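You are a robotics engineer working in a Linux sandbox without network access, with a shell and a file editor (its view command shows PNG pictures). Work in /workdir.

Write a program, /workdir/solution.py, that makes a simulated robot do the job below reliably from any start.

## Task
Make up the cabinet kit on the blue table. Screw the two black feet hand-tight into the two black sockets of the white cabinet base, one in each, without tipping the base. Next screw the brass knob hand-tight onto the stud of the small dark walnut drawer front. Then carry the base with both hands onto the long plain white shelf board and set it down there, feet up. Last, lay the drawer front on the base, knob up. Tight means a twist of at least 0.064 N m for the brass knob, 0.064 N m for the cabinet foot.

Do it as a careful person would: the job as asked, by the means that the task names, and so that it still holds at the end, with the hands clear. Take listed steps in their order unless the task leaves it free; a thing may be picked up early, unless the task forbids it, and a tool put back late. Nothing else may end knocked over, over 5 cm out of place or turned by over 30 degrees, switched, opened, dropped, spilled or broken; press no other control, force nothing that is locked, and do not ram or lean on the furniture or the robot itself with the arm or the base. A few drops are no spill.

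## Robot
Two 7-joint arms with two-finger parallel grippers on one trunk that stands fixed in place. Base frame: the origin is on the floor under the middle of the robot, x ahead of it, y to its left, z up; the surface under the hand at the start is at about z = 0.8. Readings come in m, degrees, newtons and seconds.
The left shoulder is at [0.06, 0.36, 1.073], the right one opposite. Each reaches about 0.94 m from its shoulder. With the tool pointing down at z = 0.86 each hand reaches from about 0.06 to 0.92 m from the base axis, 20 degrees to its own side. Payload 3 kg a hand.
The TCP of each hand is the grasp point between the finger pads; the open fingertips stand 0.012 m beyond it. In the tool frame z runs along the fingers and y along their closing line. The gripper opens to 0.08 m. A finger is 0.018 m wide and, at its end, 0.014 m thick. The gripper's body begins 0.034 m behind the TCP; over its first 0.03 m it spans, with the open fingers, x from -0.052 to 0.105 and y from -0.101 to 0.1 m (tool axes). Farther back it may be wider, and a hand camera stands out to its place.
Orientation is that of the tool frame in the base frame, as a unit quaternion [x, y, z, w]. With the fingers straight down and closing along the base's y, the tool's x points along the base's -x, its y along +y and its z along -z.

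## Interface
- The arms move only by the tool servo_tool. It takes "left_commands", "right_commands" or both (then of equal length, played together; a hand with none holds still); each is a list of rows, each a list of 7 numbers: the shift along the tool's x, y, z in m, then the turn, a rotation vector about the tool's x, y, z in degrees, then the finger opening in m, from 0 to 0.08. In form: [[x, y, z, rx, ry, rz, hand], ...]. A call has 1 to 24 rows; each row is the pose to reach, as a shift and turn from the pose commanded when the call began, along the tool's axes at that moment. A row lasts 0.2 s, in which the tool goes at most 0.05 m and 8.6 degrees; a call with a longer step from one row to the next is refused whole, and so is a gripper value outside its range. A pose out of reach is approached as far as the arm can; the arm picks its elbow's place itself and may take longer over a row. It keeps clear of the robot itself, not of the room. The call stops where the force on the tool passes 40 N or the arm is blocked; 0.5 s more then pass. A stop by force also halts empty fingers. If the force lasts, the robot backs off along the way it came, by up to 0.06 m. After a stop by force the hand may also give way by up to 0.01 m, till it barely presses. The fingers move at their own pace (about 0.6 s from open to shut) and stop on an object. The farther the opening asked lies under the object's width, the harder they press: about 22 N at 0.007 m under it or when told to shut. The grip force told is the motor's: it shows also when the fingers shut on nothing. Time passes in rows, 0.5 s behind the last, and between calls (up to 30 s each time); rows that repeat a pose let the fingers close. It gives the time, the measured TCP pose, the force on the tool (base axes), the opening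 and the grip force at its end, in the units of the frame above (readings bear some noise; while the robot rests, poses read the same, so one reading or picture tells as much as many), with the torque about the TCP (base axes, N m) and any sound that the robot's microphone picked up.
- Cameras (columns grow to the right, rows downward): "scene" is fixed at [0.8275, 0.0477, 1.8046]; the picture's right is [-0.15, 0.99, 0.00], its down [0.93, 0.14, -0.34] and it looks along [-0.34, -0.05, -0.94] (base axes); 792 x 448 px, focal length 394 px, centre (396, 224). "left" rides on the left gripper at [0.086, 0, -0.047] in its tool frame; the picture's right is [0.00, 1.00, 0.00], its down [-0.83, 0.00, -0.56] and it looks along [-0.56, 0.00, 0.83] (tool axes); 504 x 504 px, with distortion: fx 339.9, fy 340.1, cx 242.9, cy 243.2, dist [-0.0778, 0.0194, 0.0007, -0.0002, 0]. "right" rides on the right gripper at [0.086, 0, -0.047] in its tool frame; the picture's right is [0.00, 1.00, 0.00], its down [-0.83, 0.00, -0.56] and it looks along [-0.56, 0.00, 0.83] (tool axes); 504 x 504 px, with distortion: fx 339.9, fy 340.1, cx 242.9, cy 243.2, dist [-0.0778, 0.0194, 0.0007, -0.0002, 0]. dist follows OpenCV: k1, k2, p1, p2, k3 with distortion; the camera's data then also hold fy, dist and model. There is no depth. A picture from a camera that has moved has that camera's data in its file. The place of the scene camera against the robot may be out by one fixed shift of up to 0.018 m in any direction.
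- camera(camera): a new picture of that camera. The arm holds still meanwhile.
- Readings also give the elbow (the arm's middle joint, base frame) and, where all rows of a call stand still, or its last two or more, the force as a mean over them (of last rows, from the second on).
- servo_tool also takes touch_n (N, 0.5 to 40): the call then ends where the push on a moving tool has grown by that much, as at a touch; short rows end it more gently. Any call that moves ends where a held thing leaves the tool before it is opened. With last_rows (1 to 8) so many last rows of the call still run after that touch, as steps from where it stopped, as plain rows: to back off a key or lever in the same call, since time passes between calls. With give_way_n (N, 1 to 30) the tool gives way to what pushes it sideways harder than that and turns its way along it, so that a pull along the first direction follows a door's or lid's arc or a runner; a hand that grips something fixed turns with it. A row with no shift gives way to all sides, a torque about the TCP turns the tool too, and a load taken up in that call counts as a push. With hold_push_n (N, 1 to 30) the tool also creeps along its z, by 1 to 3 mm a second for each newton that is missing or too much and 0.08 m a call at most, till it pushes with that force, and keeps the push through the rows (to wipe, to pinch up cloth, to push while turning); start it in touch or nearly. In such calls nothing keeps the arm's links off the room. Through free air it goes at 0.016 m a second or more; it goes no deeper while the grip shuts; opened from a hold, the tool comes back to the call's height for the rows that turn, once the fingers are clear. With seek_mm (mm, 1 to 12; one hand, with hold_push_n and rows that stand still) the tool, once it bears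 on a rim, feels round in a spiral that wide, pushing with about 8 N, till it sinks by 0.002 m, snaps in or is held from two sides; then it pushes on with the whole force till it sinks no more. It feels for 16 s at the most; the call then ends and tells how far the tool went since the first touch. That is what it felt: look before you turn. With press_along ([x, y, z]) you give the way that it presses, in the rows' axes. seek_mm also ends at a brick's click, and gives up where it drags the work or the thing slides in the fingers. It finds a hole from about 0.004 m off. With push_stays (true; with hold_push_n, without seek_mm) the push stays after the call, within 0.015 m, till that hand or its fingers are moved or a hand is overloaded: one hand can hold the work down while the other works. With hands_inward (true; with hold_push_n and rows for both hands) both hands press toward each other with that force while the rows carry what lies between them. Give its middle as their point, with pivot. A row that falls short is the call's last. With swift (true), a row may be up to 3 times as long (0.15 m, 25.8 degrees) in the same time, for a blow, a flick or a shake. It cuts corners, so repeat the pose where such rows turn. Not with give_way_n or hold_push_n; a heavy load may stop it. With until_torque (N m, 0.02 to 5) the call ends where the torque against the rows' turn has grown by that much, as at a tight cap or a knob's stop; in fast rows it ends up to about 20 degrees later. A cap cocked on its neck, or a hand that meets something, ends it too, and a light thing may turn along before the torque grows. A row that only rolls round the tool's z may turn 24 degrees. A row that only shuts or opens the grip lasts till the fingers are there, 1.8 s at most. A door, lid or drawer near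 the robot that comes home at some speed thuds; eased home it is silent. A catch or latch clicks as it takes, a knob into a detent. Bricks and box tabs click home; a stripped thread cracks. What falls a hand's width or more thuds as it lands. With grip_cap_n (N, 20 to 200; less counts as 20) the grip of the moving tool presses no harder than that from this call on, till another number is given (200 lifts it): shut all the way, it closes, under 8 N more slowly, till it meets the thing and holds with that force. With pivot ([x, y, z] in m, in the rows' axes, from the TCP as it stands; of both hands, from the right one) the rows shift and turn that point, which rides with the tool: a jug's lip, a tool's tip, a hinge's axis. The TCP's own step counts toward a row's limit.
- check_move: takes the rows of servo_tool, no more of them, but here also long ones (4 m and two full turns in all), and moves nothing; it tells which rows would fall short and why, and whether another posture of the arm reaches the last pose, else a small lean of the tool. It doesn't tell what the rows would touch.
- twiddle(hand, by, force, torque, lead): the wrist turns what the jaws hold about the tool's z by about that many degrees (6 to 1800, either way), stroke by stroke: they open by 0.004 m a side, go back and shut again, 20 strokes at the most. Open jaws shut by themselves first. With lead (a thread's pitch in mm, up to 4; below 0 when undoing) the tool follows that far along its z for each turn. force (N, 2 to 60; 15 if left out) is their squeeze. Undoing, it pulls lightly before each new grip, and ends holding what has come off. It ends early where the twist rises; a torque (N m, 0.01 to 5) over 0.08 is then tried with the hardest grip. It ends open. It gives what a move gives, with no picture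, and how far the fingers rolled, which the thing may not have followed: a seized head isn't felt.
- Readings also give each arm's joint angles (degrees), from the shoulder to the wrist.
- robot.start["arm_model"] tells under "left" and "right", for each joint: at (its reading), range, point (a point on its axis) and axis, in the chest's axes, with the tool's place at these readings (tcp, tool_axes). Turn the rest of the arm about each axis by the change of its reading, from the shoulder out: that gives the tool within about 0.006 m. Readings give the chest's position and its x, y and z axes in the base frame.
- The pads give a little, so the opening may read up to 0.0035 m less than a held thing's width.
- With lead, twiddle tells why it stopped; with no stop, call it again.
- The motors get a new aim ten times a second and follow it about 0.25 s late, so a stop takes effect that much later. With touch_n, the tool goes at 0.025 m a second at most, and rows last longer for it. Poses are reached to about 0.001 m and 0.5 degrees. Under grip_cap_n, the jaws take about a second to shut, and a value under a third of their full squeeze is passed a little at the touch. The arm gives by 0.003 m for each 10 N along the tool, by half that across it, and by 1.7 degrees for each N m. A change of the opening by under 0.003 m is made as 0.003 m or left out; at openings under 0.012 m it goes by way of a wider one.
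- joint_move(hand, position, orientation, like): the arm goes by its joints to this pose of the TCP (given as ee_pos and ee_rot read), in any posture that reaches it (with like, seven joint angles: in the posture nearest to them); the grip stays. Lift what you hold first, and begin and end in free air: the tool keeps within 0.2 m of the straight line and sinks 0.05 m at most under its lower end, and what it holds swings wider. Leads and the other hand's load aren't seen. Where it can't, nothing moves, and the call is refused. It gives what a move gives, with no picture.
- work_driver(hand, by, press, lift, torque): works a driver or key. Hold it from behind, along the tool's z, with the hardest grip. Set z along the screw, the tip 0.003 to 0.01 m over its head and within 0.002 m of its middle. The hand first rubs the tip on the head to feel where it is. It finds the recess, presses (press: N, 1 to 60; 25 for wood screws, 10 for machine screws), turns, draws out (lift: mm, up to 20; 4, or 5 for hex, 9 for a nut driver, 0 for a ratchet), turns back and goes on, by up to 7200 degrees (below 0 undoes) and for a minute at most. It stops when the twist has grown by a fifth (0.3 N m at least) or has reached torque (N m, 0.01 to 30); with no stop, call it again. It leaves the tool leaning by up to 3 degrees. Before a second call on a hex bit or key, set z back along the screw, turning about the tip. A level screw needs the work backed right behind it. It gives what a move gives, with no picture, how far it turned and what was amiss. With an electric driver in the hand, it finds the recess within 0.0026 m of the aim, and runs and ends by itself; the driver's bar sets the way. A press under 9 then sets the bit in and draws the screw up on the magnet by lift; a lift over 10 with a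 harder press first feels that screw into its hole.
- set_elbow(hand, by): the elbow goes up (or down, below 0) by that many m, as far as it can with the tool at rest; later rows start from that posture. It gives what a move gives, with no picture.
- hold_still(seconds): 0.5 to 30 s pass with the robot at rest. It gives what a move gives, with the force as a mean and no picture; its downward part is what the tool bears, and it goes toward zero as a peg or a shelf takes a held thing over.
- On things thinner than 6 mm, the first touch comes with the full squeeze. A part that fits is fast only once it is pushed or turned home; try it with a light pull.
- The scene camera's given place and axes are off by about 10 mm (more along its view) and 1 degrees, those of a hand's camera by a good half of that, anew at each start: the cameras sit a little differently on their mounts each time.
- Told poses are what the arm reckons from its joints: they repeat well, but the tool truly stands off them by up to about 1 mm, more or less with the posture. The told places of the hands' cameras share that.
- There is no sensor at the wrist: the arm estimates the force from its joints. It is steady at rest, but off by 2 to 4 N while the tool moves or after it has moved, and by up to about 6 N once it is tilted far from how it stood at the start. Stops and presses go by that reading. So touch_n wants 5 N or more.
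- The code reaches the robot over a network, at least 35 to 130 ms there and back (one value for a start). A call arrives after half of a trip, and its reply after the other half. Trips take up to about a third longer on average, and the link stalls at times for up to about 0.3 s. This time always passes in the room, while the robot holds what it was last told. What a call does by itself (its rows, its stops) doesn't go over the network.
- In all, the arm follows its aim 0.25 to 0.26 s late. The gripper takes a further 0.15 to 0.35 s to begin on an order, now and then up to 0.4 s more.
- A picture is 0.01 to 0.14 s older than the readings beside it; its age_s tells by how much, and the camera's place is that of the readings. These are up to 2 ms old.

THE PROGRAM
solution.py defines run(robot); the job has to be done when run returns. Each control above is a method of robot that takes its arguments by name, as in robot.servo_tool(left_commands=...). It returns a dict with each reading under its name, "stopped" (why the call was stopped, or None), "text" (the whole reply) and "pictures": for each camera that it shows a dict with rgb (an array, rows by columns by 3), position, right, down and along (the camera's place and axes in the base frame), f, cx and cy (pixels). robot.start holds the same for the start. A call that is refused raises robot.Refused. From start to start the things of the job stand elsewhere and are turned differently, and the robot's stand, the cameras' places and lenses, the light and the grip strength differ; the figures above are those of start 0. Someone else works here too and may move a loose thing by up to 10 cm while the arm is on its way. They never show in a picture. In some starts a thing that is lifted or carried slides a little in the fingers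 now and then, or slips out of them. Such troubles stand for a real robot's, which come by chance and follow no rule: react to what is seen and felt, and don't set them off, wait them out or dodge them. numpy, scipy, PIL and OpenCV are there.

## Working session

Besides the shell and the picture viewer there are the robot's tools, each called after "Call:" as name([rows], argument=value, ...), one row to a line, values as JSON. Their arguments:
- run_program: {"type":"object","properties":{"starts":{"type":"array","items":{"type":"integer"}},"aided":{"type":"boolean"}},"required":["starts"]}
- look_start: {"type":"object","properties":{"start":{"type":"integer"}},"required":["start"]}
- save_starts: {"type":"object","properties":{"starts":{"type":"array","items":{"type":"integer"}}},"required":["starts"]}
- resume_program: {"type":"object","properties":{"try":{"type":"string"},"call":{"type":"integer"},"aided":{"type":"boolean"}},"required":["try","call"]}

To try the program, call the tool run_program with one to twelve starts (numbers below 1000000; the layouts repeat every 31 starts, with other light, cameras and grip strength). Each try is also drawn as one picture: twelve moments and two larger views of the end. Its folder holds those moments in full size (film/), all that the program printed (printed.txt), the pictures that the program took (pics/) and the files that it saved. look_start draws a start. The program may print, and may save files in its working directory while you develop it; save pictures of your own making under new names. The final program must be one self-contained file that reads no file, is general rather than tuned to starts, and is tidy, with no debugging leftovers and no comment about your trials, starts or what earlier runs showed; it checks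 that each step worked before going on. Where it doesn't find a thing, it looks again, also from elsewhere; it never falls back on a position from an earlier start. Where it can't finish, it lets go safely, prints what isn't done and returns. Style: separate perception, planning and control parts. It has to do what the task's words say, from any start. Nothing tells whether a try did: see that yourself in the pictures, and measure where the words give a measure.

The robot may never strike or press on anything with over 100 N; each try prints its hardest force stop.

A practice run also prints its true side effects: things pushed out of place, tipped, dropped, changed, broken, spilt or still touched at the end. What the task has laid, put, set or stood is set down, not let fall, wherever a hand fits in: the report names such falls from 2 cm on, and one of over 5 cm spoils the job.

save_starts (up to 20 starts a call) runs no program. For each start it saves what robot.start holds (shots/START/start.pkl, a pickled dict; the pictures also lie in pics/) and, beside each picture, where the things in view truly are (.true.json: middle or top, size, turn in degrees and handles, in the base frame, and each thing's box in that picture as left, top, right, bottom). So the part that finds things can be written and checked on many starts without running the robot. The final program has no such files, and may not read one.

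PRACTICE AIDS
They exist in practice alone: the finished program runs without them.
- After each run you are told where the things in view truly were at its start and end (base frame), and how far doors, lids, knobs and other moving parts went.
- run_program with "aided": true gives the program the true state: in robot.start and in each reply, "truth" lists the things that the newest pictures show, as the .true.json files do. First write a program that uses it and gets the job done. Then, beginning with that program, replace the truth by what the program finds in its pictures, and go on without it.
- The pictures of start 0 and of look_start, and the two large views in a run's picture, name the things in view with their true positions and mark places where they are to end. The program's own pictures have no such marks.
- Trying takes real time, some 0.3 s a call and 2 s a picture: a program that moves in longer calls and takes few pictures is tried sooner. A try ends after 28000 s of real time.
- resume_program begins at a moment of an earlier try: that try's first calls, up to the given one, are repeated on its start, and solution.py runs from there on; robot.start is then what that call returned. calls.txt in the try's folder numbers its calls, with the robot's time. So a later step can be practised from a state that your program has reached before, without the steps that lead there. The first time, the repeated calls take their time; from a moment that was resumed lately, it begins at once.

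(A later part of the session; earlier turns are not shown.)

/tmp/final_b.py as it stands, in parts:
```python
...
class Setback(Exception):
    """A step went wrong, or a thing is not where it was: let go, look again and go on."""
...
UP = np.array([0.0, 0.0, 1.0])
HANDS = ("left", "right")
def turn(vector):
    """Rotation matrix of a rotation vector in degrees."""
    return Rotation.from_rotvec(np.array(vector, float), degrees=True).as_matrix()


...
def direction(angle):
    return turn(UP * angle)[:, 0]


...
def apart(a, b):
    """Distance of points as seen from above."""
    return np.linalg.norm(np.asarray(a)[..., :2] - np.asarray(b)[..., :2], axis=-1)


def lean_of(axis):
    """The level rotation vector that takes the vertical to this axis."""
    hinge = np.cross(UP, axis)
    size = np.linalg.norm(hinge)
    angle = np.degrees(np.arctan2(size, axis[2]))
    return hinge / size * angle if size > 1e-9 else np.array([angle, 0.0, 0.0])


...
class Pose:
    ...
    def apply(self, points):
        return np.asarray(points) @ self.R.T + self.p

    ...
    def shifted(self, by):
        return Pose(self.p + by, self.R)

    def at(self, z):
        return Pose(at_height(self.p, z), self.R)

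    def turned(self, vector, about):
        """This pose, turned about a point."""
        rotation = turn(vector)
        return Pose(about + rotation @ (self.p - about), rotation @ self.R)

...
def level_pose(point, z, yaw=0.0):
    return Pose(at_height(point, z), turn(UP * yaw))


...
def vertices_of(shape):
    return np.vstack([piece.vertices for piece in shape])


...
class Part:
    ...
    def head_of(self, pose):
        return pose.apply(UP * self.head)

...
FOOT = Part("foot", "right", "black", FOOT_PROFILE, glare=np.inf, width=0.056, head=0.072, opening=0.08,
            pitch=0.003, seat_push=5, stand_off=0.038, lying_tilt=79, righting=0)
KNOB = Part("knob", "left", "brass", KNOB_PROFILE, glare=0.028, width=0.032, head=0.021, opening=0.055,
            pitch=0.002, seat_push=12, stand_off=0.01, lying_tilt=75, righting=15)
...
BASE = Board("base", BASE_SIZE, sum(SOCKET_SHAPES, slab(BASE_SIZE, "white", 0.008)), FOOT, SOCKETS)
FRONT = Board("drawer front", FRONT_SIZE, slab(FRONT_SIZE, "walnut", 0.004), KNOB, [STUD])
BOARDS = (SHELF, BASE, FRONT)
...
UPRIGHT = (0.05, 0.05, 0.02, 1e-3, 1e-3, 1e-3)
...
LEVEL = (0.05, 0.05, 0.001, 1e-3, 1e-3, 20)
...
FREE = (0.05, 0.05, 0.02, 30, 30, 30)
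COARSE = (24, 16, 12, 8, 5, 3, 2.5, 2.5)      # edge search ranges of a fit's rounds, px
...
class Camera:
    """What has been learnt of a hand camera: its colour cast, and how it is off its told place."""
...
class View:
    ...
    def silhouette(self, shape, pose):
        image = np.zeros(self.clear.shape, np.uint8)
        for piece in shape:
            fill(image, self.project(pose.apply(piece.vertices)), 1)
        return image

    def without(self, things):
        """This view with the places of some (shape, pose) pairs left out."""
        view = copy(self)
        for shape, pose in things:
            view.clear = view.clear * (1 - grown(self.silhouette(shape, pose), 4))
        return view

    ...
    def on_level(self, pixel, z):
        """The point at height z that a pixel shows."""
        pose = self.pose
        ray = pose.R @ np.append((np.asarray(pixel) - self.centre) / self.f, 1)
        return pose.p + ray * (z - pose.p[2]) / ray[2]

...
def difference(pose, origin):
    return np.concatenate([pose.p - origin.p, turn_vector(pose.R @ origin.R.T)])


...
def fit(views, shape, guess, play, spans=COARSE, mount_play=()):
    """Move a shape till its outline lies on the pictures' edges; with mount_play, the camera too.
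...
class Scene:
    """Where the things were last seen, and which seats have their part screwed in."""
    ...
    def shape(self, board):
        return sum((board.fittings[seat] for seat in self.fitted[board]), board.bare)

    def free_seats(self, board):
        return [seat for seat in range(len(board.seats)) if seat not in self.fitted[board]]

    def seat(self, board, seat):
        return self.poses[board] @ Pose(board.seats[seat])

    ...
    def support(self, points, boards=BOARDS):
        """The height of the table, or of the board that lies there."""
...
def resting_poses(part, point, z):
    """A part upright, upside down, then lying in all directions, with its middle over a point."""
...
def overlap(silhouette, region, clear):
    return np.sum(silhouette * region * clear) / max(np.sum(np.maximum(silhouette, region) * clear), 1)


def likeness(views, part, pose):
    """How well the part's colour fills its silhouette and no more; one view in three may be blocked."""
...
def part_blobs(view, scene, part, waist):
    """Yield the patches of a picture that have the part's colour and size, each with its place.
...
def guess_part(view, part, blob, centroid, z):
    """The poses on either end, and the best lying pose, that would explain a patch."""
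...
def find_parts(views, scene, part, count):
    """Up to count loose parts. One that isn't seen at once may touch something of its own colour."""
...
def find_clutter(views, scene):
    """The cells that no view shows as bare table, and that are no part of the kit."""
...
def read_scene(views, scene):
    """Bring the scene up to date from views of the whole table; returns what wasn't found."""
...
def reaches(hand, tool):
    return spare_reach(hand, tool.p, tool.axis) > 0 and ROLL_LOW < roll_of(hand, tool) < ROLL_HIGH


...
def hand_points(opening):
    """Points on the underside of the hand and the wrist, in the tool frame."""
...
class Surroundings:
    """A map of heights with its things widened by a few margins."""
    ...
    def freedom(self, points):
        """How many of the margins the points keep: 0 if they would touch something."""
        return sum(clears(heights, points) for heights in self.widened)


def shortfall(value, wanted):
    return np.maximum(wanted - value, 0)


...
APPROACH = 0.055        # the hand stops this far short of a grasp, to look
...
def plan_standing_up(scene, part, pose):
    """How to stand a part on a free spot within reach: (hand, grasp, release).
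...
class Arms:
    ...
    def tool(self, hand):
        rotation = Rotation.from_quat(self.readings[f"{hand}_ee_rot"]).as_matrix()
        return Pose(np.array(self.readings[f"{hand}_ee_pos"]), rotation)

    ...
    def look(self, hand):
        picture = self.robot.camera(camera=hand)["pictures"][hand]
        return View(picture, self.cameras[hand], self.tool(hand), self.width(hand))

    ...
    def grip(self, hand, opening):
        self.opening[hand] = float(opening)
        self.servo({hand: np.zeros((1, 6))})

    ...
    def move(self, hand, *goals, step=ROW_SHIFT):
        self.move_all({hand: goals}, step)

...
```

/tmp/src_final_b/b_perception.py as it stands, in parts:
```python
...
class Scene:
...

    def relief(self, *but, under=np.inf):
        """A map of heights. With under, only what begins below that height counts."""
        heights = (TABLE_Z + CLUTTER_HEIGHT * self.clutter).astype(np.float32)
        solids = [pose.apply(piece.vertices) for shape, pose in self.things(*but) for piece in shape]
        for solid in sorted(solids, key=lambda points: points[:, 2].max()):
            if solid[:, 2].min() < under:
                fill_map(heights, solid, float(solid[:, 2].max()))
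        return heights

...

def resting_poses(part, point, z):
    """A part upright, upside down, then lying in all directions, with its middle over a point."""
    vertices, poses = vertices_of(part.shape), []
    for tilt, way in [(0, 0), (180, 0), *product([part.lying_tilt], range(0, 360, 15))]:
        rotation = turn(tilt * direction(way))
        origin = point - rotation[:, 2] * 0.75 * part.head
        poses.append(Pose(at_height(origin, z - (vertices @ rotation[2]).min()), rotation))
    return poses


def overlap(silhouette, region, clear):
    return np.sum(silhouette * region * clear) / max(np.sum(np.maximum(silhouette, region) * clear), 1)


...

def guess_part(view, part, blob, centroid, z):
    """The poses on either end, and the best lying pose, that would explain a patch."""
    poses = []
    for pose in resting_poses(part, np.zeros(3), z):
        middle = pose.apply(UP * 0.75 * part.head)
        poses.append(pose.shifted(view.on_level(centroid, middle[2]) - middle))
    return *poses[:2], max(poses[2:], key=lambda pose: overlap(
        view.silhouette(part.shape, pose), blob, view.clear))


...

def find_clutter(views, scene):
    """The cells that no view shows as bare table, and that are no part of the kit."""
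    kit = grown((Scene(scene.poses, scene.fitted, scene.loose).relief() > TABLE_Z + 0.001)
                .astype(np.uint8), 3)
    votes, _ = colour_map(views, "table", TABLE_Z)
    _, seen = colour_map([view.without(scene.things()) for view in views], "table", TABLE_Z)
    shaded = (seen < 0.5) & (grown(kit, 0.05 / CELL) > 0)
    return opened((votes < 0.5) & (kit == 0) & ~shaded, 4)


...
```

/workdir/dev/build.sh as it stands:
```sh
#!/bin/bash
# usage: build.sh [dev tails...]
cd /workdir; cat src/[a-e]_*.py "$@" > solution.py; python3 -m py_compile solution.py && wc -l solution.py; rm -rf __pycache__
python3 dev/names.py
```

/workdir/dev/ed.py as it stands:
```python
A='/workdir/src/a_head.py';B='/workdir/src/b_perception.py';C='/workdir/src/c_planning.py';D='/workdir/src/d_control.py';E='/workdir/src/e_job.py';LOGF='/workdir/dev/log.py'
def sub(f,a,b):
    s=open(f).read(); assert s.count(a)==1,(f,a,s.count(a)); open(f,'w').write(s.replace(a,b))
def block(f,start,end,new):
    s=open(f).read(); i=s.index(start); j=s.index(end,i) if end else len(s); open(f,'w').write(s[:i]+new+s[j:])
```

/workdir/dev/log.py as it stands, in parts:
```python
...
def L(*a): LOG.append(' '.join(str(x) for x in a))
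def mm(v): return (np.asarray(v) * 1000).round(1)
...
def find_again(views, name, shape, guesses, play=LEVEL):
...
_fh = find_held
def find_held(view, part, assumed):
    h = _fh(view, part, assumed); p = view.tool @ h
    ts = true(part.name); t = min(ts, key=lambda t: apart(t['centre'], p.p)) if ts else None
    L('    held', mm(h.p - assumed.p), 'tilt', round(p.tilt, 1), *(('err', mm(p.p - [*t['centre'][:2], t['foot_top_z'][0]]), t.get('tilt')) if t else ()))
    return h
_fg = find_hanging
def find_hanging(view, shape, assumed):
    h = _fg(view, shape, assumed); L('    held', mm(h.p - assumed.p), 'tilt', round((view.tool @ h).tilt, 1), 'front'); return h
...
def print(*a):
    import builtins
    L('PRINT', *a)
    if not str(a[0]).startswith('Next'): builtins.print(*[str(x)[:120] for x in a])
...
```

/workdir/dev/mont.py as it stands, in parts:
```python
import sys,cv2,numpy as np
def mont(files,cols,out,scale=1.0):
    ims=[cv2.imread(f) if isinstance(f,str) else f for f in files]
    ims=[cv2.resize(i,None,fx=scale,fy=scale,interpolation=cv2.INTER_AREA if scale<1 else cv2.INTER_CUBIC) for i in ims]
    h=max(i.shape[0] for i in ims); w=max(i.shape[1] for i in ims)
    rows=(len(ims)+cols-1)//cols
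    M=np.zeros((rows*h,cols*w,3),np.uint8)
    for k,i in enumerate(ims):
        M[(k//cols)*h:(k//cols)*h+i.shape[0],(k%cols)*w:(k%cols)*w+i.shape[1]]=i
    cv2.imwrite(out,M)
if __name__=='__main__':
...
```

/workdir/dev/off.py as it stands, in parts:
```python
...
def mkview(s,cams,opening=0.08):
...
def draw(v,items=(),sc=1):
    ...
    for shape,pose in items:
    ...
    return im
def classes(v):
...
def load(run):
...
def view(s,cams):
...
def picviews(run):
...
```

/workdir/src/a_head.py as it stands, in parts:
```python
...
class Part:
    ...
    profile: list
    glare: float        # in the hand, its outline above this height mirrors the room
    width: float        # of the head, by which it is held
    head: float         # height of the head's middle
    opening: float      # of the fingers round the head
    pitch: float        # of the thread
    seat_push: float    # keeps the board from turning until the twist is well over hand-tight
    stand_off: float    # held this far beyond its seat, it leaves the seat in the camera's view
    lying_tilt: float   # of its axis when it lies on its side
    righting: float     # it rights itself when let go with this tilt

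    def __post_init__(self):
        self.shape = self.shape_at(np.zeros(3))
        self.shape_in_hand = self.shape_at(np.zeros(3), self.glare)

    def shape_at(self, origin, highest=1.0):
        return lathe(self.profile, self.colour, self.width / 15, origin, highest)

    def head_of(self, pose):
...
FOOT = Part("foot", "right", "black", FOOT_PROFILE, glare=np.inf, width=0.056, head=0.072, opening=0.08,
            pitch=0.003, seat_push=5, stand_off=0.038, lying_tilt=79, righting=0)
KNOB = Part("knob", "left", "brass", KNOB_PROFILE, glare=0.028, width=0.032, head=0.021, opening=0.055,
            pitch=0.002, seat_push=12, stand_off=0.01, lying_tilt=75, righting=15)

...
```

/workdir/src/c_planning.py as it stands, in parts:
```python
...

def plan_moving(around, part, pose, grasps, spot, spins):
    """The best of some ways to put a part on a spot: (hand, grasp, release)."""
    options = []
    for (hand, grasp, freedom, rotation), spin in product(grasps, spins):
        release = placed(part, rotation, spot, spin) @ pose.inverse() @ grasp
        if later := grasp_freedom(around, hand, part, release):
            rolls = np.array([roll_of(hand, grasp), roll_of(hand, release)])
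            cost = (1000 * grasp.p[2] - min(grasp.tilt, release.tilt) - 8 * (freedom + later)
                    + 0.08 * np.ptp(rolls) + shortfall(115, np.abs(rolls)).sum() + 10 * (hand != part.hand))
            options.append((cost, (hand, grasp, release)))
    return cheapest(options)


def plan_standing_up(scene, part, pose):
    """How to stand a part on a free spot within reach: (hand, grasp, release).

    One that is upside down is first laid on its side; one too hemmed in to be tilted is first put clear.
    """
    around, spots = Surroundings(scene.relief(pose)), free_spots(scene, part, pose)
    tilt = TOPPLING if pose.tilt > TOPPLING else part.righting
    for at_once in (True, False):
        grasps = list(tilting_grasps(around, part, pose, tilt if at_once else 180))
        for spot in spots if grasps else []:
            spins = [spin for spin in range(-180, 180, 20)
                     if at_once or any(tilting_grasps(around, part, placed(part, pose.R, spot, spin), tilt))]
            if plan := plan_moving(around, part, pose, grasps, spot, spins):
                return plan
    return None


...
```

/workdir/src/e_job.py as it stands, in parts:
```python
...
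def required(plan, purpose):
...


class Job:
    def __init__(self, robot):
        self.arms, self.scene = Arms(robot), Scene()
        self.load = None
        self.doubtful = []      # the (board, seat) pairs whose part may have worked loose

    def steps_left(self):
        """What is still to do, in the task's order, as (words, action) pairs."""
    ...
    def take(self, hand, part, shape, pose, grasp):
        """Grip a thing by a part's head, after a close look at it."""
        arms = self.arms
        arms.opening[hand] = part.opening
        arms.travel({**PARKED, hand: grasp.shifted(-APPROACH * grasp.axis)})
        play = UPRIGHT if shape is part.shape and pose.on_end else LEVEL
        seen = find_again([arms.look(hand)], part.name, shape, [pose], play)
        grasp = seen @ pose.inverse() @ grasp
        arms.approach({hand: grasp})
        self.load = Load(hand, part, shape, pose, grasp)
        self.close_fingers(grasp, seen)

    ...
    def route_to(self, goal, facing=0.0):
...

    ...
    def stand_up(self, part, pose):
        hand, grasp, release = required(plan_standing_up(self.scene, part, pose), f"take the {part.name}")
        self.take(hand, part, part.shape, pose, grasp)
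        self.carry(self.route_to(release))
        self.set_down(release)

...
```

```bash
cd /workdir/dev && cat > reg.py <<'EOF'
# regression of find_parts on the logged surveys in which a part has fallen
from off import *
import re
def surveys(run):
    S=load(run); c={h:Camera() for h in HANDS}; sc=Scene(); shots=None; first=True
    lines=open(f'/workdir/runs/{run}/log.txt').read().split('\n')
    for i,l in enumerate(lines):
        if l.startswith('survey'): shots=[]
        m=re.match(r'  \[\d+\] shot (\d+)',l)
        if m and shots is not None: shots.append(int(m[1]))
        if l.startswith('  scene'):
            if first: read_scene([view(S[k],c) for k in shots],sc); first=False
            sc=Scene()
            for b in BOARDS:
                m=re.search(b.name+r' \[([^]]*)\] (\S+) tilt',l)
                if m: p=np.array(m[1].split(),float); sc.poses[b]=level_pose(p,p[2],float(m[2]))
            if len(sc.poses)<3: continue
            T={}
            for k in shots:
                for t in S[k]['truth']:
                    for part in (FOOT,KNOB):
                        if t['name'] in ('cabinet foot','brass knob') and part.name in t['name']: T[(part.name,tuple(np.round(t['centre'],2)))]=(part,t)
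            loose=[]
            for part,t in T.values():
                b=BASE if part is FOOT else FRONT
                on=[s for s in range(len(b.seats)) if apart(sc.seat(b,s).p,t['centre'])<0.004 and t.get('tilt',0)<3]
                if on: sc.fitted[b]=list(set(sc.fitted[b]+on))
                else: loose.append((part,t))
            nxt=[x for x in lines[i+1:i+8] if x.startswith('stand_up')]
            yield list(shots),S,c,sc,loose,(shots[-1]+1 if nxt and any(x.startswith('take') for x in lines[i+1:i+8]) else None)
def centre(part,p): return p.apply(UP*part.profile[-1][1]/2)
if __name__=='__main__':
  for run in sys.argv[1:]:
    seen=set()
    for shots,S,c,sc,loose,close in surveys(run):
        for part in (FOOT,KNOB):
            ts=[t for p,t in loose if p is part]
            odd=[t for t in ts if t.get('tilt',0)>3 and (tuple(t['centre']),len(shots)) not in seen]
            if not odd: continue
            V=[view(S[k],c) for k in shots]; t0=time.time()
            found=find_parts(V,sc,part,len(sc.free_seats(BASE if part is FOOT else FRONT)))
            for t in odd:
                seen.add((tuple(t['centre']),len(shots)))
                p=min(found,key=lambda p:apart(centre(part,p),t['centre']),default=None)
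                s=f"{run[:3]}_{run[9:]} s{shots[0]}+{len(shots)} {part.name} z{t['centre'][2]} tilt {t['tilt']}: "
                if p is None or apart(centre(part,p),t['centre'])>0.03: print(s,'MISSED'); continue
                s+=f"{p.tilt:.0f} err {((centre(part,p)-t['centre'])*1000).round()} like {likeness(V,part,p):.2f} {time.time()-t0:.0f}s"
                if close is not None and close<len(S):
                    v=view(S[close],c)
                    if apart(v.tool.p+APPROACH*v.tool.axis,part.head_of(p))<0.025:
                        q,sco=fit([v],part.shape,p,UPRIGHT if p.on_end else LEVEL); s+=f" | close {sco:.2f} like {likeness([v],part,q):.2f}"
                print(s,flush=True)
EOF
(python3 reg.py 028_start52 028_start53 028_start54 028_start55 029_start87 030_start10 030_start13 030_start4 030_start6 030_start8 > /tmp/r1.txt 2>&1 &  python3 reg.py 030_start9 031_start10 031_start13 031_start15 031_start8 031_start9 032_start16 032_start17 032_start19 032_start20 053_start133 053_start201 > /tmp/r2.txt 2>&1; wait); cat /tmp/r1.txt /tmp/r2.txt; cd ..; cat runs/053*/log.txt | grep -oE '(foot|knob) \[[^]]*\] tilt 0 like [0-9.]*' | awk '{print $1,$NF}' | sort | uniq -c | tr '\n' ';'
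```

```text
028_52 s8+6 foot z0.831 tilt 63: 64 err [-1. -1. -1.] like 0.83 1s
028_52 s8+6 knob z0.815 tilt 74: 75 err [ 1.  1. -1.] like 0.80 1s
028_52 s19+6 foot z0.831 tilt 63: 64 err [-0.  0. -1.] like 0.82 1s
028_52 s28+6 foot z0.822 tilt 79: 77 err [-0.  1.  0.] like 0.88 2s
028_53 s8+6 foot z0.822 tilt 79: 77 err [0. 1. 1.] like 0.88 1s
028_53 s8+6 knob z0.815 tilt 74: 75 err [-0.  1. -0.] like 0.80 1s
028_53 s65+6 knob z0.814 tilt 75: 75 err [-1.  0. -0.] like 0.82 1s
028_54 s8+6 foot z0.822 tilt 79: 77 err [-0.  0.  1.] like 0.85 1s
028_54 s8+6 knob z0.815 tilt 74: 75 err [-1. -1. -1.] like 0.80 2s
028_55 s8+6 foot z0.822 tilt 79: 78 err [ 1.  0. -0.] like 0.85 1s
030_10 s8+6 knob z0.832 tilt 180: 180 err [-1. -1.  1.] like 0.91 1s
030_10 s16+6 knob z0.832 tilt 180: 180 err [ 0. -1.  1.] like 0.91 1s
030_10 s24+12 knob z0.815 tilt 74: 0 err [-0. -1. -0.] like 0.80 2s
030_13 s8+6 knob z0.815 tilt 74: 75 err [-1. -1. -1.] like 0.80 1s | close 0.68 like 0.73
030_13 s31+6 knob z0.814 tilt 180: 180 err [-0. -1.  1.] like 0.90 1s
030_4 s8+6 knob z0.815 tilt 74: 75 err [ 1.  1. -1.] like 0.78 1s | close 0.74 like 0.70
030_4 s15+6 knob z0.815 tilt 74: 72 err [ 0.  1. -1.] like 0.81 1s | close 0.66 like 0.74
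030_4 s22+6 knob z0.815 tilt 74: 75 err [ 1.  0. -1.] like 0.80 1s | close 0.66 like 0.75
030_6 s15+6 knob z0.815 tilt 74: 73 err [ 0. -1. -1.] like 0.87 1s | close 0.97 like 0.83
030_8 s15+6 knob z0.815 tilt 74: 75 err [ 1. -0. -1.] like 0.81 1s | close 0.68 like 0.76
030_9 s8+6 knob z0.833 tilt 74: 75 err [ 1. -2. -2.] like 0.88 1s | close 1.00 like 0.83
031_10 s8+6 knob z0.815 tilt 74: 75 err [-0. -1. -1.] like 0.85 2s | close 0.78 like 0.77
031_10 s15+6 knob z0.815 tilt 74: 75 err [-0. -1. -1.] like 0.83 3s | close 1.00 like 0.82
031_13 s15+6 knob z0.814 tilt 180: 180 err [ 0. -1.  1.] like 0.91 1s | close 1.00 like 0.83
031_13 s22+6 knob z0.815 tilt 74: 75 err [-0.  0. -1.] like 0.84 1s | close 0.59 like 0.75
031_15 s8+6 knob z0.814 tilt 180: 180 err [1. 0. 1.] like 0.75 3s
031_15 s8+12 knob z0.814 tilt 180: 180 err [1. 0. 1.] like 0.77 9s
031_8 s8+6 knob z0.832 tilt 180: 180 err [ 0. -0.  1.] like 0.91 1s | close 0.96 like 0.81
031_8 s22+6 knob z0.815 tilt 74: 75 err [ 0.  0. -1.] like 0.83 1s
031_8 s31+6 knob z0.815 tilt 74: 75 err [-0.  0. -1.] like 0.82 1s | close 0.74 like 0.74
031_9 s8+6 knob z0.815 tilt 74: 75 err [0. 0. 1.] like 0.83 2s
032_16 s8+6 knob z0.833 tilt 74: 75 err [-1.  0. -1.] like 0.86 1s | close 1.00 like 0.83
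032_17 s8+6 knob z0.833 tilt 74: 75 err [ 0.  0. -1.] like 0.88 1s | close 1.00 like 0.83
032_19 s8+6 knob z0.815 tilt 74: 75 err [-0. -2. -1.] like 0.81 1s | close 0.76 like 0.79
032_19 s15+6 knob z0.815 tilt 74: 75 err [ 0. -1. -0.] like 0.80 1s | close 1.00 like 0.83
032_20 s15+6 knob z0.814 tilt 75: 75 err [ 0. -1. -0.] like 0.86 2s | close 0.78 like 0.76
053_133 s35+6 foot z0.822 tilt 79: 79 err [-1.  0. -1.] like 0.86 1s | close 0.80 like 0.80
053_201 s9+6 foot z0.822 tilt 79: 79 err [ 0.  0. -1.] like 0.88 1s | close 0.87 like 0.80
053_201 s30+6 foot z0.84 tilt 79: 79 err [ 1. -1. -0.] like 0.70 1s | close 0.30 like 0.61
053_201 s37+12 foot z0.84 tilt 79: 79 err [ 1. -1. -1.] like 0.71 5s | close 0.70 like 0.67
      1 foot 0.84;      4 foot 0.85;      1 foot 0.86;      8 foot 0.87;     14 foot 0.88;      6 foot 0.89;      5 foot 0.90;      1 foot 0.91;      1 knob 0.87;      3 knob 0.88;      8 knob 0.89;     17 knob 0.90;      6 knob 0.91;      7 knob 0.92;      1 knob 0.93;
```

```bash
cd /workdir/dev && cat > p12.py <<'EOF'
from ed import *
sub(A,"""    lying_tilt: float   # of its axis when it lies on its side
""","""    lying_tilt: float   # of its axis when it lies on its side
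    vagueness: float    # of that tilt, as pictures show it
""")
sub(A,"lying_tilt=79, righting=0)","lying_tilt=79, vagueness=5, righting=0)")
sub(A,"lying_tilt=75, righting=15)","lying_tilt=75, vagueness=53, righting=15)")
block(B,"def resting_poses(","def overlap(",'''def resting_poses(part, tilt, z):
    """Yield a part's poses with this tilt in all directions, and its lowest point at height z."""
    for way in range(0, 360, 15) if 0 < tilt < 180 else [0]:
        rotation = turn(tilt * direction(way))
        yield Pose(UP * (z - (vertices_of(part.shape) @ rotation[2]).min()), rotation)


''')
block(B,"def guess_part(","def find_clutter(",'''def guess_part(view, part, tilt, blob, centroid, z):
    """The pose with this tilt that best explains a patch."""
    poses = []
    for pose in resting_poses(part, tilt, z):
        middle = pose.apply(UP * 0.75 * part.head)
        poses.append(pose.shifted(view.on_level(centroid, middle[2]) - middle))
    return max(poses, key=lambda pose: overlap(view.silhouette(part.shape, pose), blob, view.clear))


def gap_under(scene, part, pose):
    points = pose.apply(vertices_of(part.shape))
    contact = points[points[:, 2] < points[:, 2].min() + 0.001].mean(axis=0)
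    return contact[2] - float(scene.support(contact))


def part_candidates(views, scene, part, waists, tilts):
    """Yield (merit, pose) for every pose at rest that explains a patch; one upright may be on a seat."""
    for view, waist in product(views, waists):
        for blob, tilt in product(part_blobs(view, scene, part, waist * part.width), tilts):
            guess = guess_part(view, part, tilt, *blob)
            pose, _ = fit(views, part.shape, guess, UPRIGHT if guess.on_end else FREE, COARSE[1:])
            if (-0.007 if pose.tilt < 45 else -0.015) < (gap := gap_under(scene, part, pose)) < 0.022:
                propped = gap > 0.007 or not (pose.on_end or abs(pose.tilt - part.lying_tilt) < 18)
                yield likeness(views, part, pose) - 0.05 * propped - 0.02 * (pose.tilt > 1), pose


def find_parts(views, scene, part, count):
    """Up to count loose parts.

    One that isn't plainly seen upright may lean on an edge, or touch something of its own colour.
    """
    views = [view.without(scene.fittings()) for view in views]
    plain = (0, 180, part.lying_tilt)
    for waists, tilts in (([0], plain), ([0, 0.7], (*plain, 45, 110, 155))):
        found = {}
        for merit, pose in sorted(part_candidates(views, scene, part, waists, tilts), key=lambda pair: -pair[0]):
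            distinct = all(apart(part.head_of(pose), part.head_of(other)) > 0.7 * part.width
                           for other in found)
            if merit > 0.68 and distinct and len(found) < count:
                found[pose] = merit
        if sum(merit > 0.8 and pose.tilt < 1 for pose, merit in found.items()) == count:
            break
    return [settled(scene, part, pose) for pose in found]


def settled(scene, part, pose):
    """A part's pose, put exactly on end or on its side where the pictures can't tell it from that."""
    head = part.head_of(pose)
    if pose.tilt < 12:
        pose = Pose(pose.p)
    elif pose.tilt > 180 - part.vagueness:
        pose = Pose(head + UP * part.head, turn((180, 0, 0)))
    elif 0 < pose.tilt - part.lying_tilt < part.vagueness:
        pose = pose.turned(lean_of(pose.axis) * (part.lying_tilt / pose.tilt - 1), head)
    gap = gap_under(scene, part, pose)
    return pose.shifted(-UP * max(gap, -0.008)) if gap < 0.007 * pose.on_end else pose


''')
sub(B,'''    def relief(self, *but''','''    def fittings(self):
        """The (shape, pose) pairs of the sockets and of what is screwed on."""
        return [(self.shape(board)[1:], pose) for board, pose in self.poses.items()]

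    def relief(self, *but''')
EOF
python3 p12.py; cp /tmp/r1.txt /tmp/r1_old.txt; cp /tmp/r2.txt /tmp/r2_old.txt
cat > regall.sh <<'EOF'
cd /workdir/dev; export OMP_NUM_THREADS=1 OPENBLAS_NUM_THREADS=1
python3 reg.py 028_start52 028_start53 028_start54 028_start55 030_start10 030_start13 030_start4 030_start6 030_start8 030_start9 031_start10 > /tmp/r1.txt 2>&1 &  python3 reg.py 031_start13 031_start15 031_start8 031_start9 032_start16 032_start17 032_start19 032_start20 053_start133 053_start201 > /tmp/r2.txt 2>&1; wait
cat /tmp/r1.txt /tmp/r2.txt | sed 's/|.*//; s/ err / /; s/\. /,/g; s/  */ /g' | paste - -
EOF
bash regall.sh
```

```text
028_52 s8+6 foot z0.831 tilt 63: 64 [-1,-1,-1.] like 0.83 6s	028_52 s8+6 knob z0.815 tilt 74: 75 [ 1, 1,-1.] like 0.79 8s
028_52 s19+6 foot z0.831 tilt 63: 64 [-0, 0,-1.] like 0.82 4s	028_52 s28+6 foot z0.822 tilt 79: 77 [-0, 1, 0.] like 0.88 6s
028_53 s8+6 foot z0.822 tilt 79: 77 [0,1,1.] like 0.88 4s	028_53 s8+6 knob z0.815 tilt 74: 75 [-0, 0,-1.] like 0.81 8s
028_53 s65+6 knob z0.814 tilt 75: 75 [-0, 0,-0.] like 0.82 8s	028_54 s8+6 foot z0.822 tilt 79: 77 [-1, 1, 1.] like 0.86 6s
028_54 s8+6 knob z0.815 tilt 74: 75 [-1,-1,-1.] like 0.80 10s	028_55 s8+6 foot z0.822 tilt 79: 78 [ 1, 0,-0.] like 0.86 4s
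030_10 s8+6 knob z0.832 tilt 180: 180 [-1,-1, 1.] like 0.91 8s	030_10 s16+6 knob z0.832 tilt 180: 180 [ 0,-1, 1.] like 0.91 7s
030_10 s24+12 knob z0.815 tilt 74: 0 [-0,-1,-0.] like 0.80 2s	030_13 s8+6 knob z0.815 tilt 74: 75 [-1,-1,-1.] like 0.80 7s 
030_13 s31+6 knob z0.814 tilt 180: 180 [-0,-1, 1.] like 0.90 8s	030_4 s8+6 knob z0.815 tilt 74: 75 [ 1, 1,-1.] like 0.78 6s 
030_4 s15+6 knob z0.815 tilt 74: 75 [ 0, 1,-1.] like 0.80 6s 	030_4 s22+6 knob z0.815 tilt 74: 75 [ 1, 0,-1.] like 0.80 6s 
030_6 s15+6 knob z0.815 tilt 74: 72 [ 0,-1,-1.] like 0.88 10s 	030_8 s15+6 knob z0.815 tilt 74: 75 [ 1,-0,-1.] like 0.81 6s 
030_9 s8+6 knob z0.833 tilt 74: 75 [ 1,-2,-1.] like 0.87 7s 	031_10 s8+6 knob z0.815 tilt 74: 75 [-0,-1,-1.] like 0.85 10s 
031_10 s15+6 knob z0.815 tilt 74: 75 [-0,-1,-1.] like 0.82 10s 	031_13 s15+6 knob z0.814 tilt 180: 180 [ 0,-1, 1.] like 0.91 8s 
031_13 s22+6 knob z0.815 tilt 74: 75 [-0, 0,-1.] like 0.84 8s 	031_15 s8+6 knob z0.814 tilt 180: 180 [1,0,1.] like 0.75 5s
031_15 s8+12 knob z0.814 tilt 180: 180 [1,0,1.] like 0.77 18s	031_8 s8+6 knob z0.832 tilt 180: 180 [ 0,-0, 1.] like 0.91 8s 
031_8 s22+6 knob z0.815 tilt 74: 75 [ 0, 0,-1.] like 0.83 9s	031_8 s31+6 knob z0.815 tilt 74: 75 [-0,-0,-1.] like 0.82 8s 
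031_9 s8+6 knob z0.815 tilt 74: 75 [0,0,0.] like 0.83 8s	032_16 s8+6 knob z0.833 tilt 74: 75 [-2, 0,-0.] like 0.87 8s 
032_17 s8+6 knob z0.833 tilt 74: 75 [ 0, 1,-1.] like 0.87 7s 	032_19 s8+6 knob z0.815 tilt 74: 75 [ 0,-2,-1.] like 0.82 6s 
032_19 s15+6 knob z0.815 tilt 74: 75 [ 0,-1,-1.] like 0.80 6s 	032_20 s15+6 knob z0.814 tilt 75: 75 [ 0,-1,-0.] like 0.86 11s 
053_133 s35+6 foot z0.822 tilt 79: 79 [-1, 0,-1.] like 0.86 4s 	053_201 s9+6 foot z0.822 tilt 79: 79 [ 0, 0,-1.] like 0.88 8s 
053_201 s30+6 foot z0.84 tilt 79: 79 [ 1,-1, 0.] like 0.70 9s 	053_201 s37+12 foot z0.84 tilt 79: 79 [ 1,-1, 0.] like 0.72 31s 
```

```bash
cd /workdir/dev && cat > t41.py <<'EOF'
from reg import *
ROCK=(0.05,0.05,0.003,3,3,20)
def variants(tag,v,sc,part,p):
    w=v.without(sc.fittings()); out=[]
    for name,vv,play,spans in (('level',v,LEVEL,COARSE),('masked',w,LEVEL,COARSE),('rock',w,ROCK,COARSE),('free',w,FREE,COARSE),('wide',w,LEVEL,COARSE[:5])):
        q,s=fit([vv],part.shape,p,play,spans); out.append(f"{name} {s:.2f}/{likeness([vv],part,q):.2f} {((part.head_of(q)-part.head_of(p))*1000).round().astype(int)} {q.tilt:.0f}")
    neg=[fit([w],part.shape,p.shifted(0.05*direction(a)),ROCK) for a in range(0,360,45)]
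    print(tag,' | '.join(out),'neg',sorted((round(s,2),round(float(likeness([w],part,q)),2)) for q,s in neg if apart(q.p,p.p)>0.01)[-1])
S,c,sc=picviews('054_start31304')
for ns,close in (((40,41,43,44,47,48),52),((57,58,61,62,64,65,68,69,71,72,75,76),80)):
    V=[mkview(S[n],c) for n in ns]; print([m.name for m in read_scene(V,sc)],[(p.p,round(p.tilt)) for p in sc.loose[FOOT]])
    variants(close,mkview(S[close],c),sc,FOOT,[p for p in sc.loose[FOOT] if p.tilt>1][0])
S,c,sc=picviews('054_start31101'); sc.fitted[BASE]=[0]
for ns,close in (((115,116,118,119,122,123),126),((128,129,131,132,134,135,138,139,141,142,144,145),126)):
    V=[mkview(S[n],c) for n in ns]; print([m.name for m in read_scene(V,sc)],[(p.p,round(p.tilt)) for p in sc.loose[FOOT]])
    variants(close,mkview(S[close],c),sc,FOOT,sc.loose[FOOT][0])
for run in ('053_start201','030_start4','031_start13'):
  for shots,S,c,sc,loose,close in surveys(run):
    for part,t in loose:
        if t['tilt']>3 and close:
            ps=[p for p in find_parts([view(S[k],c) for k in shots],sc,part,len(sc.free_seats(BASE if part is FOOT else FRONT))) if p.tilt>1]
            variants(f"{run} {t['tilt']}",view(S[close],c),sc,part,ps[0])
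EOF
python3 t41.py
```

```text
[] [(array([ 0.8304, -0.251 ,  0.8   ]), 0), (array([ 0.6215, -0.0505,  0.8355]), 96)]
52 level 0.49/0.56 [0 1 0] 96 | masked 0.55/0.62 [1 1 0] 96 | rock 0.56/0.62 [0 1 1] 95 | free 0.52/0.62 [0 1 0] 96 | wide 0.64/0.62 [0 1 0] 96 neg (0.2, 0.04)
[] [(array([ 0.8304, -0.2508,  0.8   ]), 0), (array([ 0.6214, -0.0504,  0.835 ]), 96)]
80 level 0.52/0.58 [0 1 0] 96 | masked 0.58/0.65 [0 1 0] 96 | rock 0.59/0.65 [0 1 1] 95 | free 0.56/0.65 [0 1 1] 96 | wide 0.65/0.65 [0 1 1] 96 neg (0.23, 0.03)
[] [(array([ 0.5421, -0.2662,  0.8826]), 157)]
126 level 0.88/0.63 [-2 -1 -2] 157 | masked 0.88/0.66 [-2 -1 -2] 157 | rock 0.85/0.66 [-2 -1 -2] 157 | free 0.86/0.66 [-2 -1 -2] 157 | wide 0.91/0.66 [-2  0 -2] 157 neg (0.28, 0.45)
[] [(array([ 0.5423, -0.2669,  0.8826]), 157)]
126 level 0.80/0.63 [-2  0 -2] 157 | masked 0.80/0.66 [-2  0 -2] 157 | rock 0.83/0.66 [-2  0 -2] 157 | free 0.88/0.66 [-2  0 -2] 156 | wide 0.89/0.66 [-2  0 -2] 157 neg (0.27, 0.46)
053_start201 79 level 0.87/0.80 [0 0 0] 79 | masked 0.87/0.80 [0 0 0] 79 | rock 0.88/0.81 [ 0  0 -1] 80 | free 0.81/0.81 [ 0  0 -1] 80 | wide 0.90/0.80 [0 0 0] 79 neg (0.0, 0.23)
053_start201 79 level 0.72/0.66 [0 2 0] 79 | masked 0.78/0.67 [0 1 0] 79 | rock 0.72/0.67 [1 0 0] 79 | free 0.75/0.67 [0 1 0] 82 | wide 0.81/0.67 [1 0 0] 79 neg (0.7, 0.66)
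053_start201 79 level 0.75/0.68 [0 1 0] 79 | masked 0.82/0.69 [0 1 0] 79 | rock 0.78/0.69 [0 2 0] 79 | free 0.67/0.69 [ 3 -3  0] 95 | wide 0.81/0.69 [0 1 0] 79 neg (0.31, 0.62)
030_start4 74 level 0.74/0.70 [ 1 -1 -1] 75 | masked 0.74/0.70 [ 1 -1 -1] 75 | rock 0.80/0.72 [ 1 -2 -3] 80 | free 0.69/0.70 [ 1 -1 -1] 76 | wide 0.79/0.70 [ 1 -2 -2] 75 neg (0.21, 0.48)
030_start4 74 level 0.66/0.75 [ 0  0 -1] 75 | masked 0.66/0.75 [ 0  0 -1] 75 | rock 0.70/0.80 [ 1 -2 -5] 79 | free 0.67/0.77 [ 0 -1 -2] 78 | wide 0.77/0.77 [ 0 -1 -2] 75 neg (0.23, 0.46)
030_start4 74 level 0.66/0.75 [-1  1 -1] 75 | masked 0.66/0.75 [-1  1 -1] 75 | rock 0.77/0.79 [-1  1 -4] 80 | free 0.67/0.76 [-1  1 -2] 74 | wide 0.89/0.77 [-1  1 -3] 75 neg (0.0, 0.0)
031_start13 180 level 1.00/0.83 [0 1 0] 180 | masked 1.00/0.83 [0 1 0] 180 | rock 1.00/0.83 [0 1 0] 179 | free 1.00/0.83 [0 1 0] 179 | wide 1.00/0.83 [0 1 0] 180 neg (0.0, 0.0)
031_start13 74 level 0.60/0.75 [-1 -1 -1] 75 | masked 0.60/0.75 [-1 -1 -1] 75 | rock 0.75/0.80 [-1  0 -4] 79 | free 0.76/0.80 [-1  0 -5] 80 | wide 0.86/0.78 [-1  0 -4] 75 neg (0.0, 0.0)
```

```bash
cd /workdir/dev && cat > t42.py <<'EOF'
from reg import *
S,c,sc=picviews('054_start31304')
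v=mkview(S[52],c); ims=[draw(v),classes(v)]
print(c['left'].gains, v.rgb[150,205:270:8].round())
v=mkview(S[43],c); ims+=[classes(v)]
S,c,sc=picviews('054_start31101')
v=mkview(S[126],c); ims+=[classes(v)]
for shots,S,c,sc,loose,close in surveys('053_start201'):
    if shots[0]==30: v=view(S[close],c); ims+=[draw(v),classes(v)]
mont(ims,3,'/tmp/m.png',0.7)
EOF
python3 t42.py
```

```text
[0.8582 0.888  0.9051] [[25. 25. 25.]
 [33. 34. 31.]
 [38. 38. 36.]
 [42. 44. 42.]
 [58. 58. 57.]
 [62. 65. 62.]
 [58. 58. 56.]
 [47. 47. 45.]
 [57. 58. 55.]]
```

View /tmp/m.png

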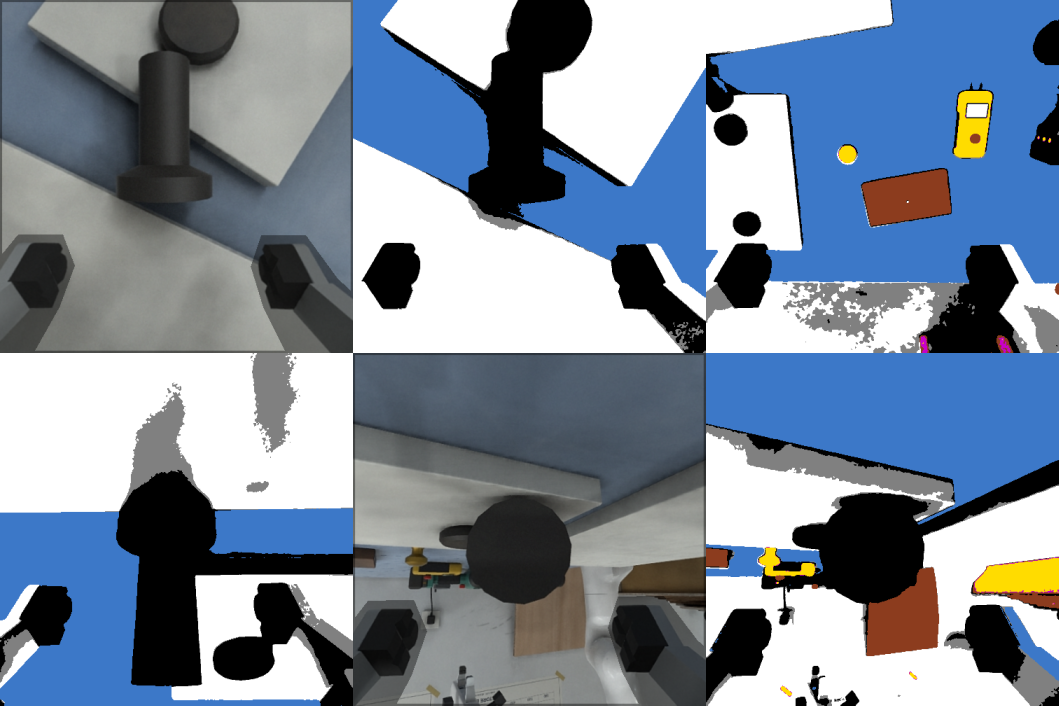

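```bash
cd /workdir/dev && cat > p13.py <<'EOF'
from ed import *
sub(B,'''def find_held(view''','''def find_fallen(view, scene, part, pose):
    """The exact pose of a part that has fallen over, from close by."""
    seen, score = fit([view.without(scene.fittings())], part.shape, pose, LEVEL, COARSE[:5])
    if score < 0.4:
        raise Setback(f"the {part.name} is not where it lay")
    return seen.at(pose.p[2])


def find_held(view''')
sub(E,'''        play = UPRIGHT if shape is part.shape and pose.on_end else LEVEL
        seen = find_again([arms.look(hand)], part.name, shape, [pose], play)
''','''        view = arms.look(hand)
        seen = (find_fallen(view, self.scene, part, pose) if shape is part.shape and pose.tilt > 1
                else find_again([view], part.name, shape, [pose], UPRIGHT if shape is part.shape else LEVEL))
''')
sub(E,'''        hand, grasp, release = required(plan_standing_up(self.scene, part, pose), f"take the {part.name}")
''','''        plan = plan_standing_up(self.scene, part, pose, self.tried)
        hand, grasp, release = required(plan, f"take the {part.name}")
        self.tried[hand].append(grasp)
''')
sub(E,'''whose part may have worked loose
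''','''whose part may have worked loose
        self.tried = {hand: [] for hand in HANDS}   # the grasps with which it has gone for fallen parts
''')
sub(C,'''def plan_moving(around, part, pose, grasps, spot, spins):''','''def staleness(grasp, tried):
    """About how often this grasp has been tried before."""
    return sum(shortfall(np.linalg.norm(difference(grasp, other)[3:]) / 40, 1)
               for other in tried if apart(grasp.p, other.p) < 0.015)


def plan_moving(around, part, pose, grasps, spot, spins, tried):''')
sub(C,'''shortfall(115, np.abs(rolls)).sum() + 10 * (hand != part.hand))''','''shortfall(115, np.abs(rolls)).sum() + 10 * (hand != part.hand)
                    + 50 * staleness(grasp, tried[hand]))''')
sub(C,"def plan_standing_up(scene, part, pose):","def plan_standing_up(scene, part, pose, tried):")
sub(C,"plan_moving(around, part, pose, grasps, spot, spins):\n                return","plan_moving(around, part, pose, grasps, spot, spins, tried):\n                return")
sub(LOGF,"_fg = find_hanging\n",'''_ff = find_fallen
def find_fallen(view, scene, part, pose):
    q, s = fit([view.without(scene.fittings())], part.shape, pose, LEVEL, COARSE[:5]); L('    fallen', part.name, round(s, 2), mm(q.p - pose.p))
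    return _ff(view, scene, part, pose)
_fg = find_hanging
''')
EOF
python3 p13.py
cat > footdrop.py <<'EOF'
# drops feet near the sockets and edges, several times
MAX_ROUNDS = 34
_steps = Job.steps_left
def steps_left(self): return [s for s in _steps(self) if 'screw in a foot' in s[0]]
Job.steps_left = steps_left
_bring = Job.bring
DROPS = [0]
def bring(self, goal, facing=0.0):
    load = self.load
    if load.part is FOOT and DROPS[0] < (8 if self.scene.fitted[BASE] else 4):
        DROPS[0] += 1
        rng = np.random.default_rng(int(abs(self.scene.poses[FRONT].yaw) * 1000) % 100000 + DROPS[0])
        route = self.route_to(goal.shifted(rng.uniform(0, 0.04) * direction(rng.uniform(0, 360))))
        for _ in range(50):
            end = route[-1].turned(rng.uniform(15, 30) * direction(rng.uniform(0, 360)), route[-1].p).shifted(UP * rng.uniform(0, 0.03))
            if reaches(load.hand, end) and Surroundings(self.scene.relief(load.home)).freedom(end.apply(hand_points(0.08))): break
        else: end = route[-1]
        self.arms.move(load.hand, *route, end, step=0.03)
        self.arms.grip(load.hand, 0.08); self.load = None; self.arms.move(load.hand, end.shifted(UP * 0.05))
        raise Setback("TEST DROP")
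    return _bring(self, goal, facing)
Job.bring = bring
_print = print
def print(*a):
    if 'TEST DROP' in str(a[0]) or 'tight' in str(a[0]): L('PRINT', *a)
    else: _print(*a)
EOF
cd .. && dev/build.sh dev/log.py dev/footdrop.py
```

```text
2035 solution.py
undefined set() unused {'__post_init__', '__init__', '__matmul__'} long [746]
```

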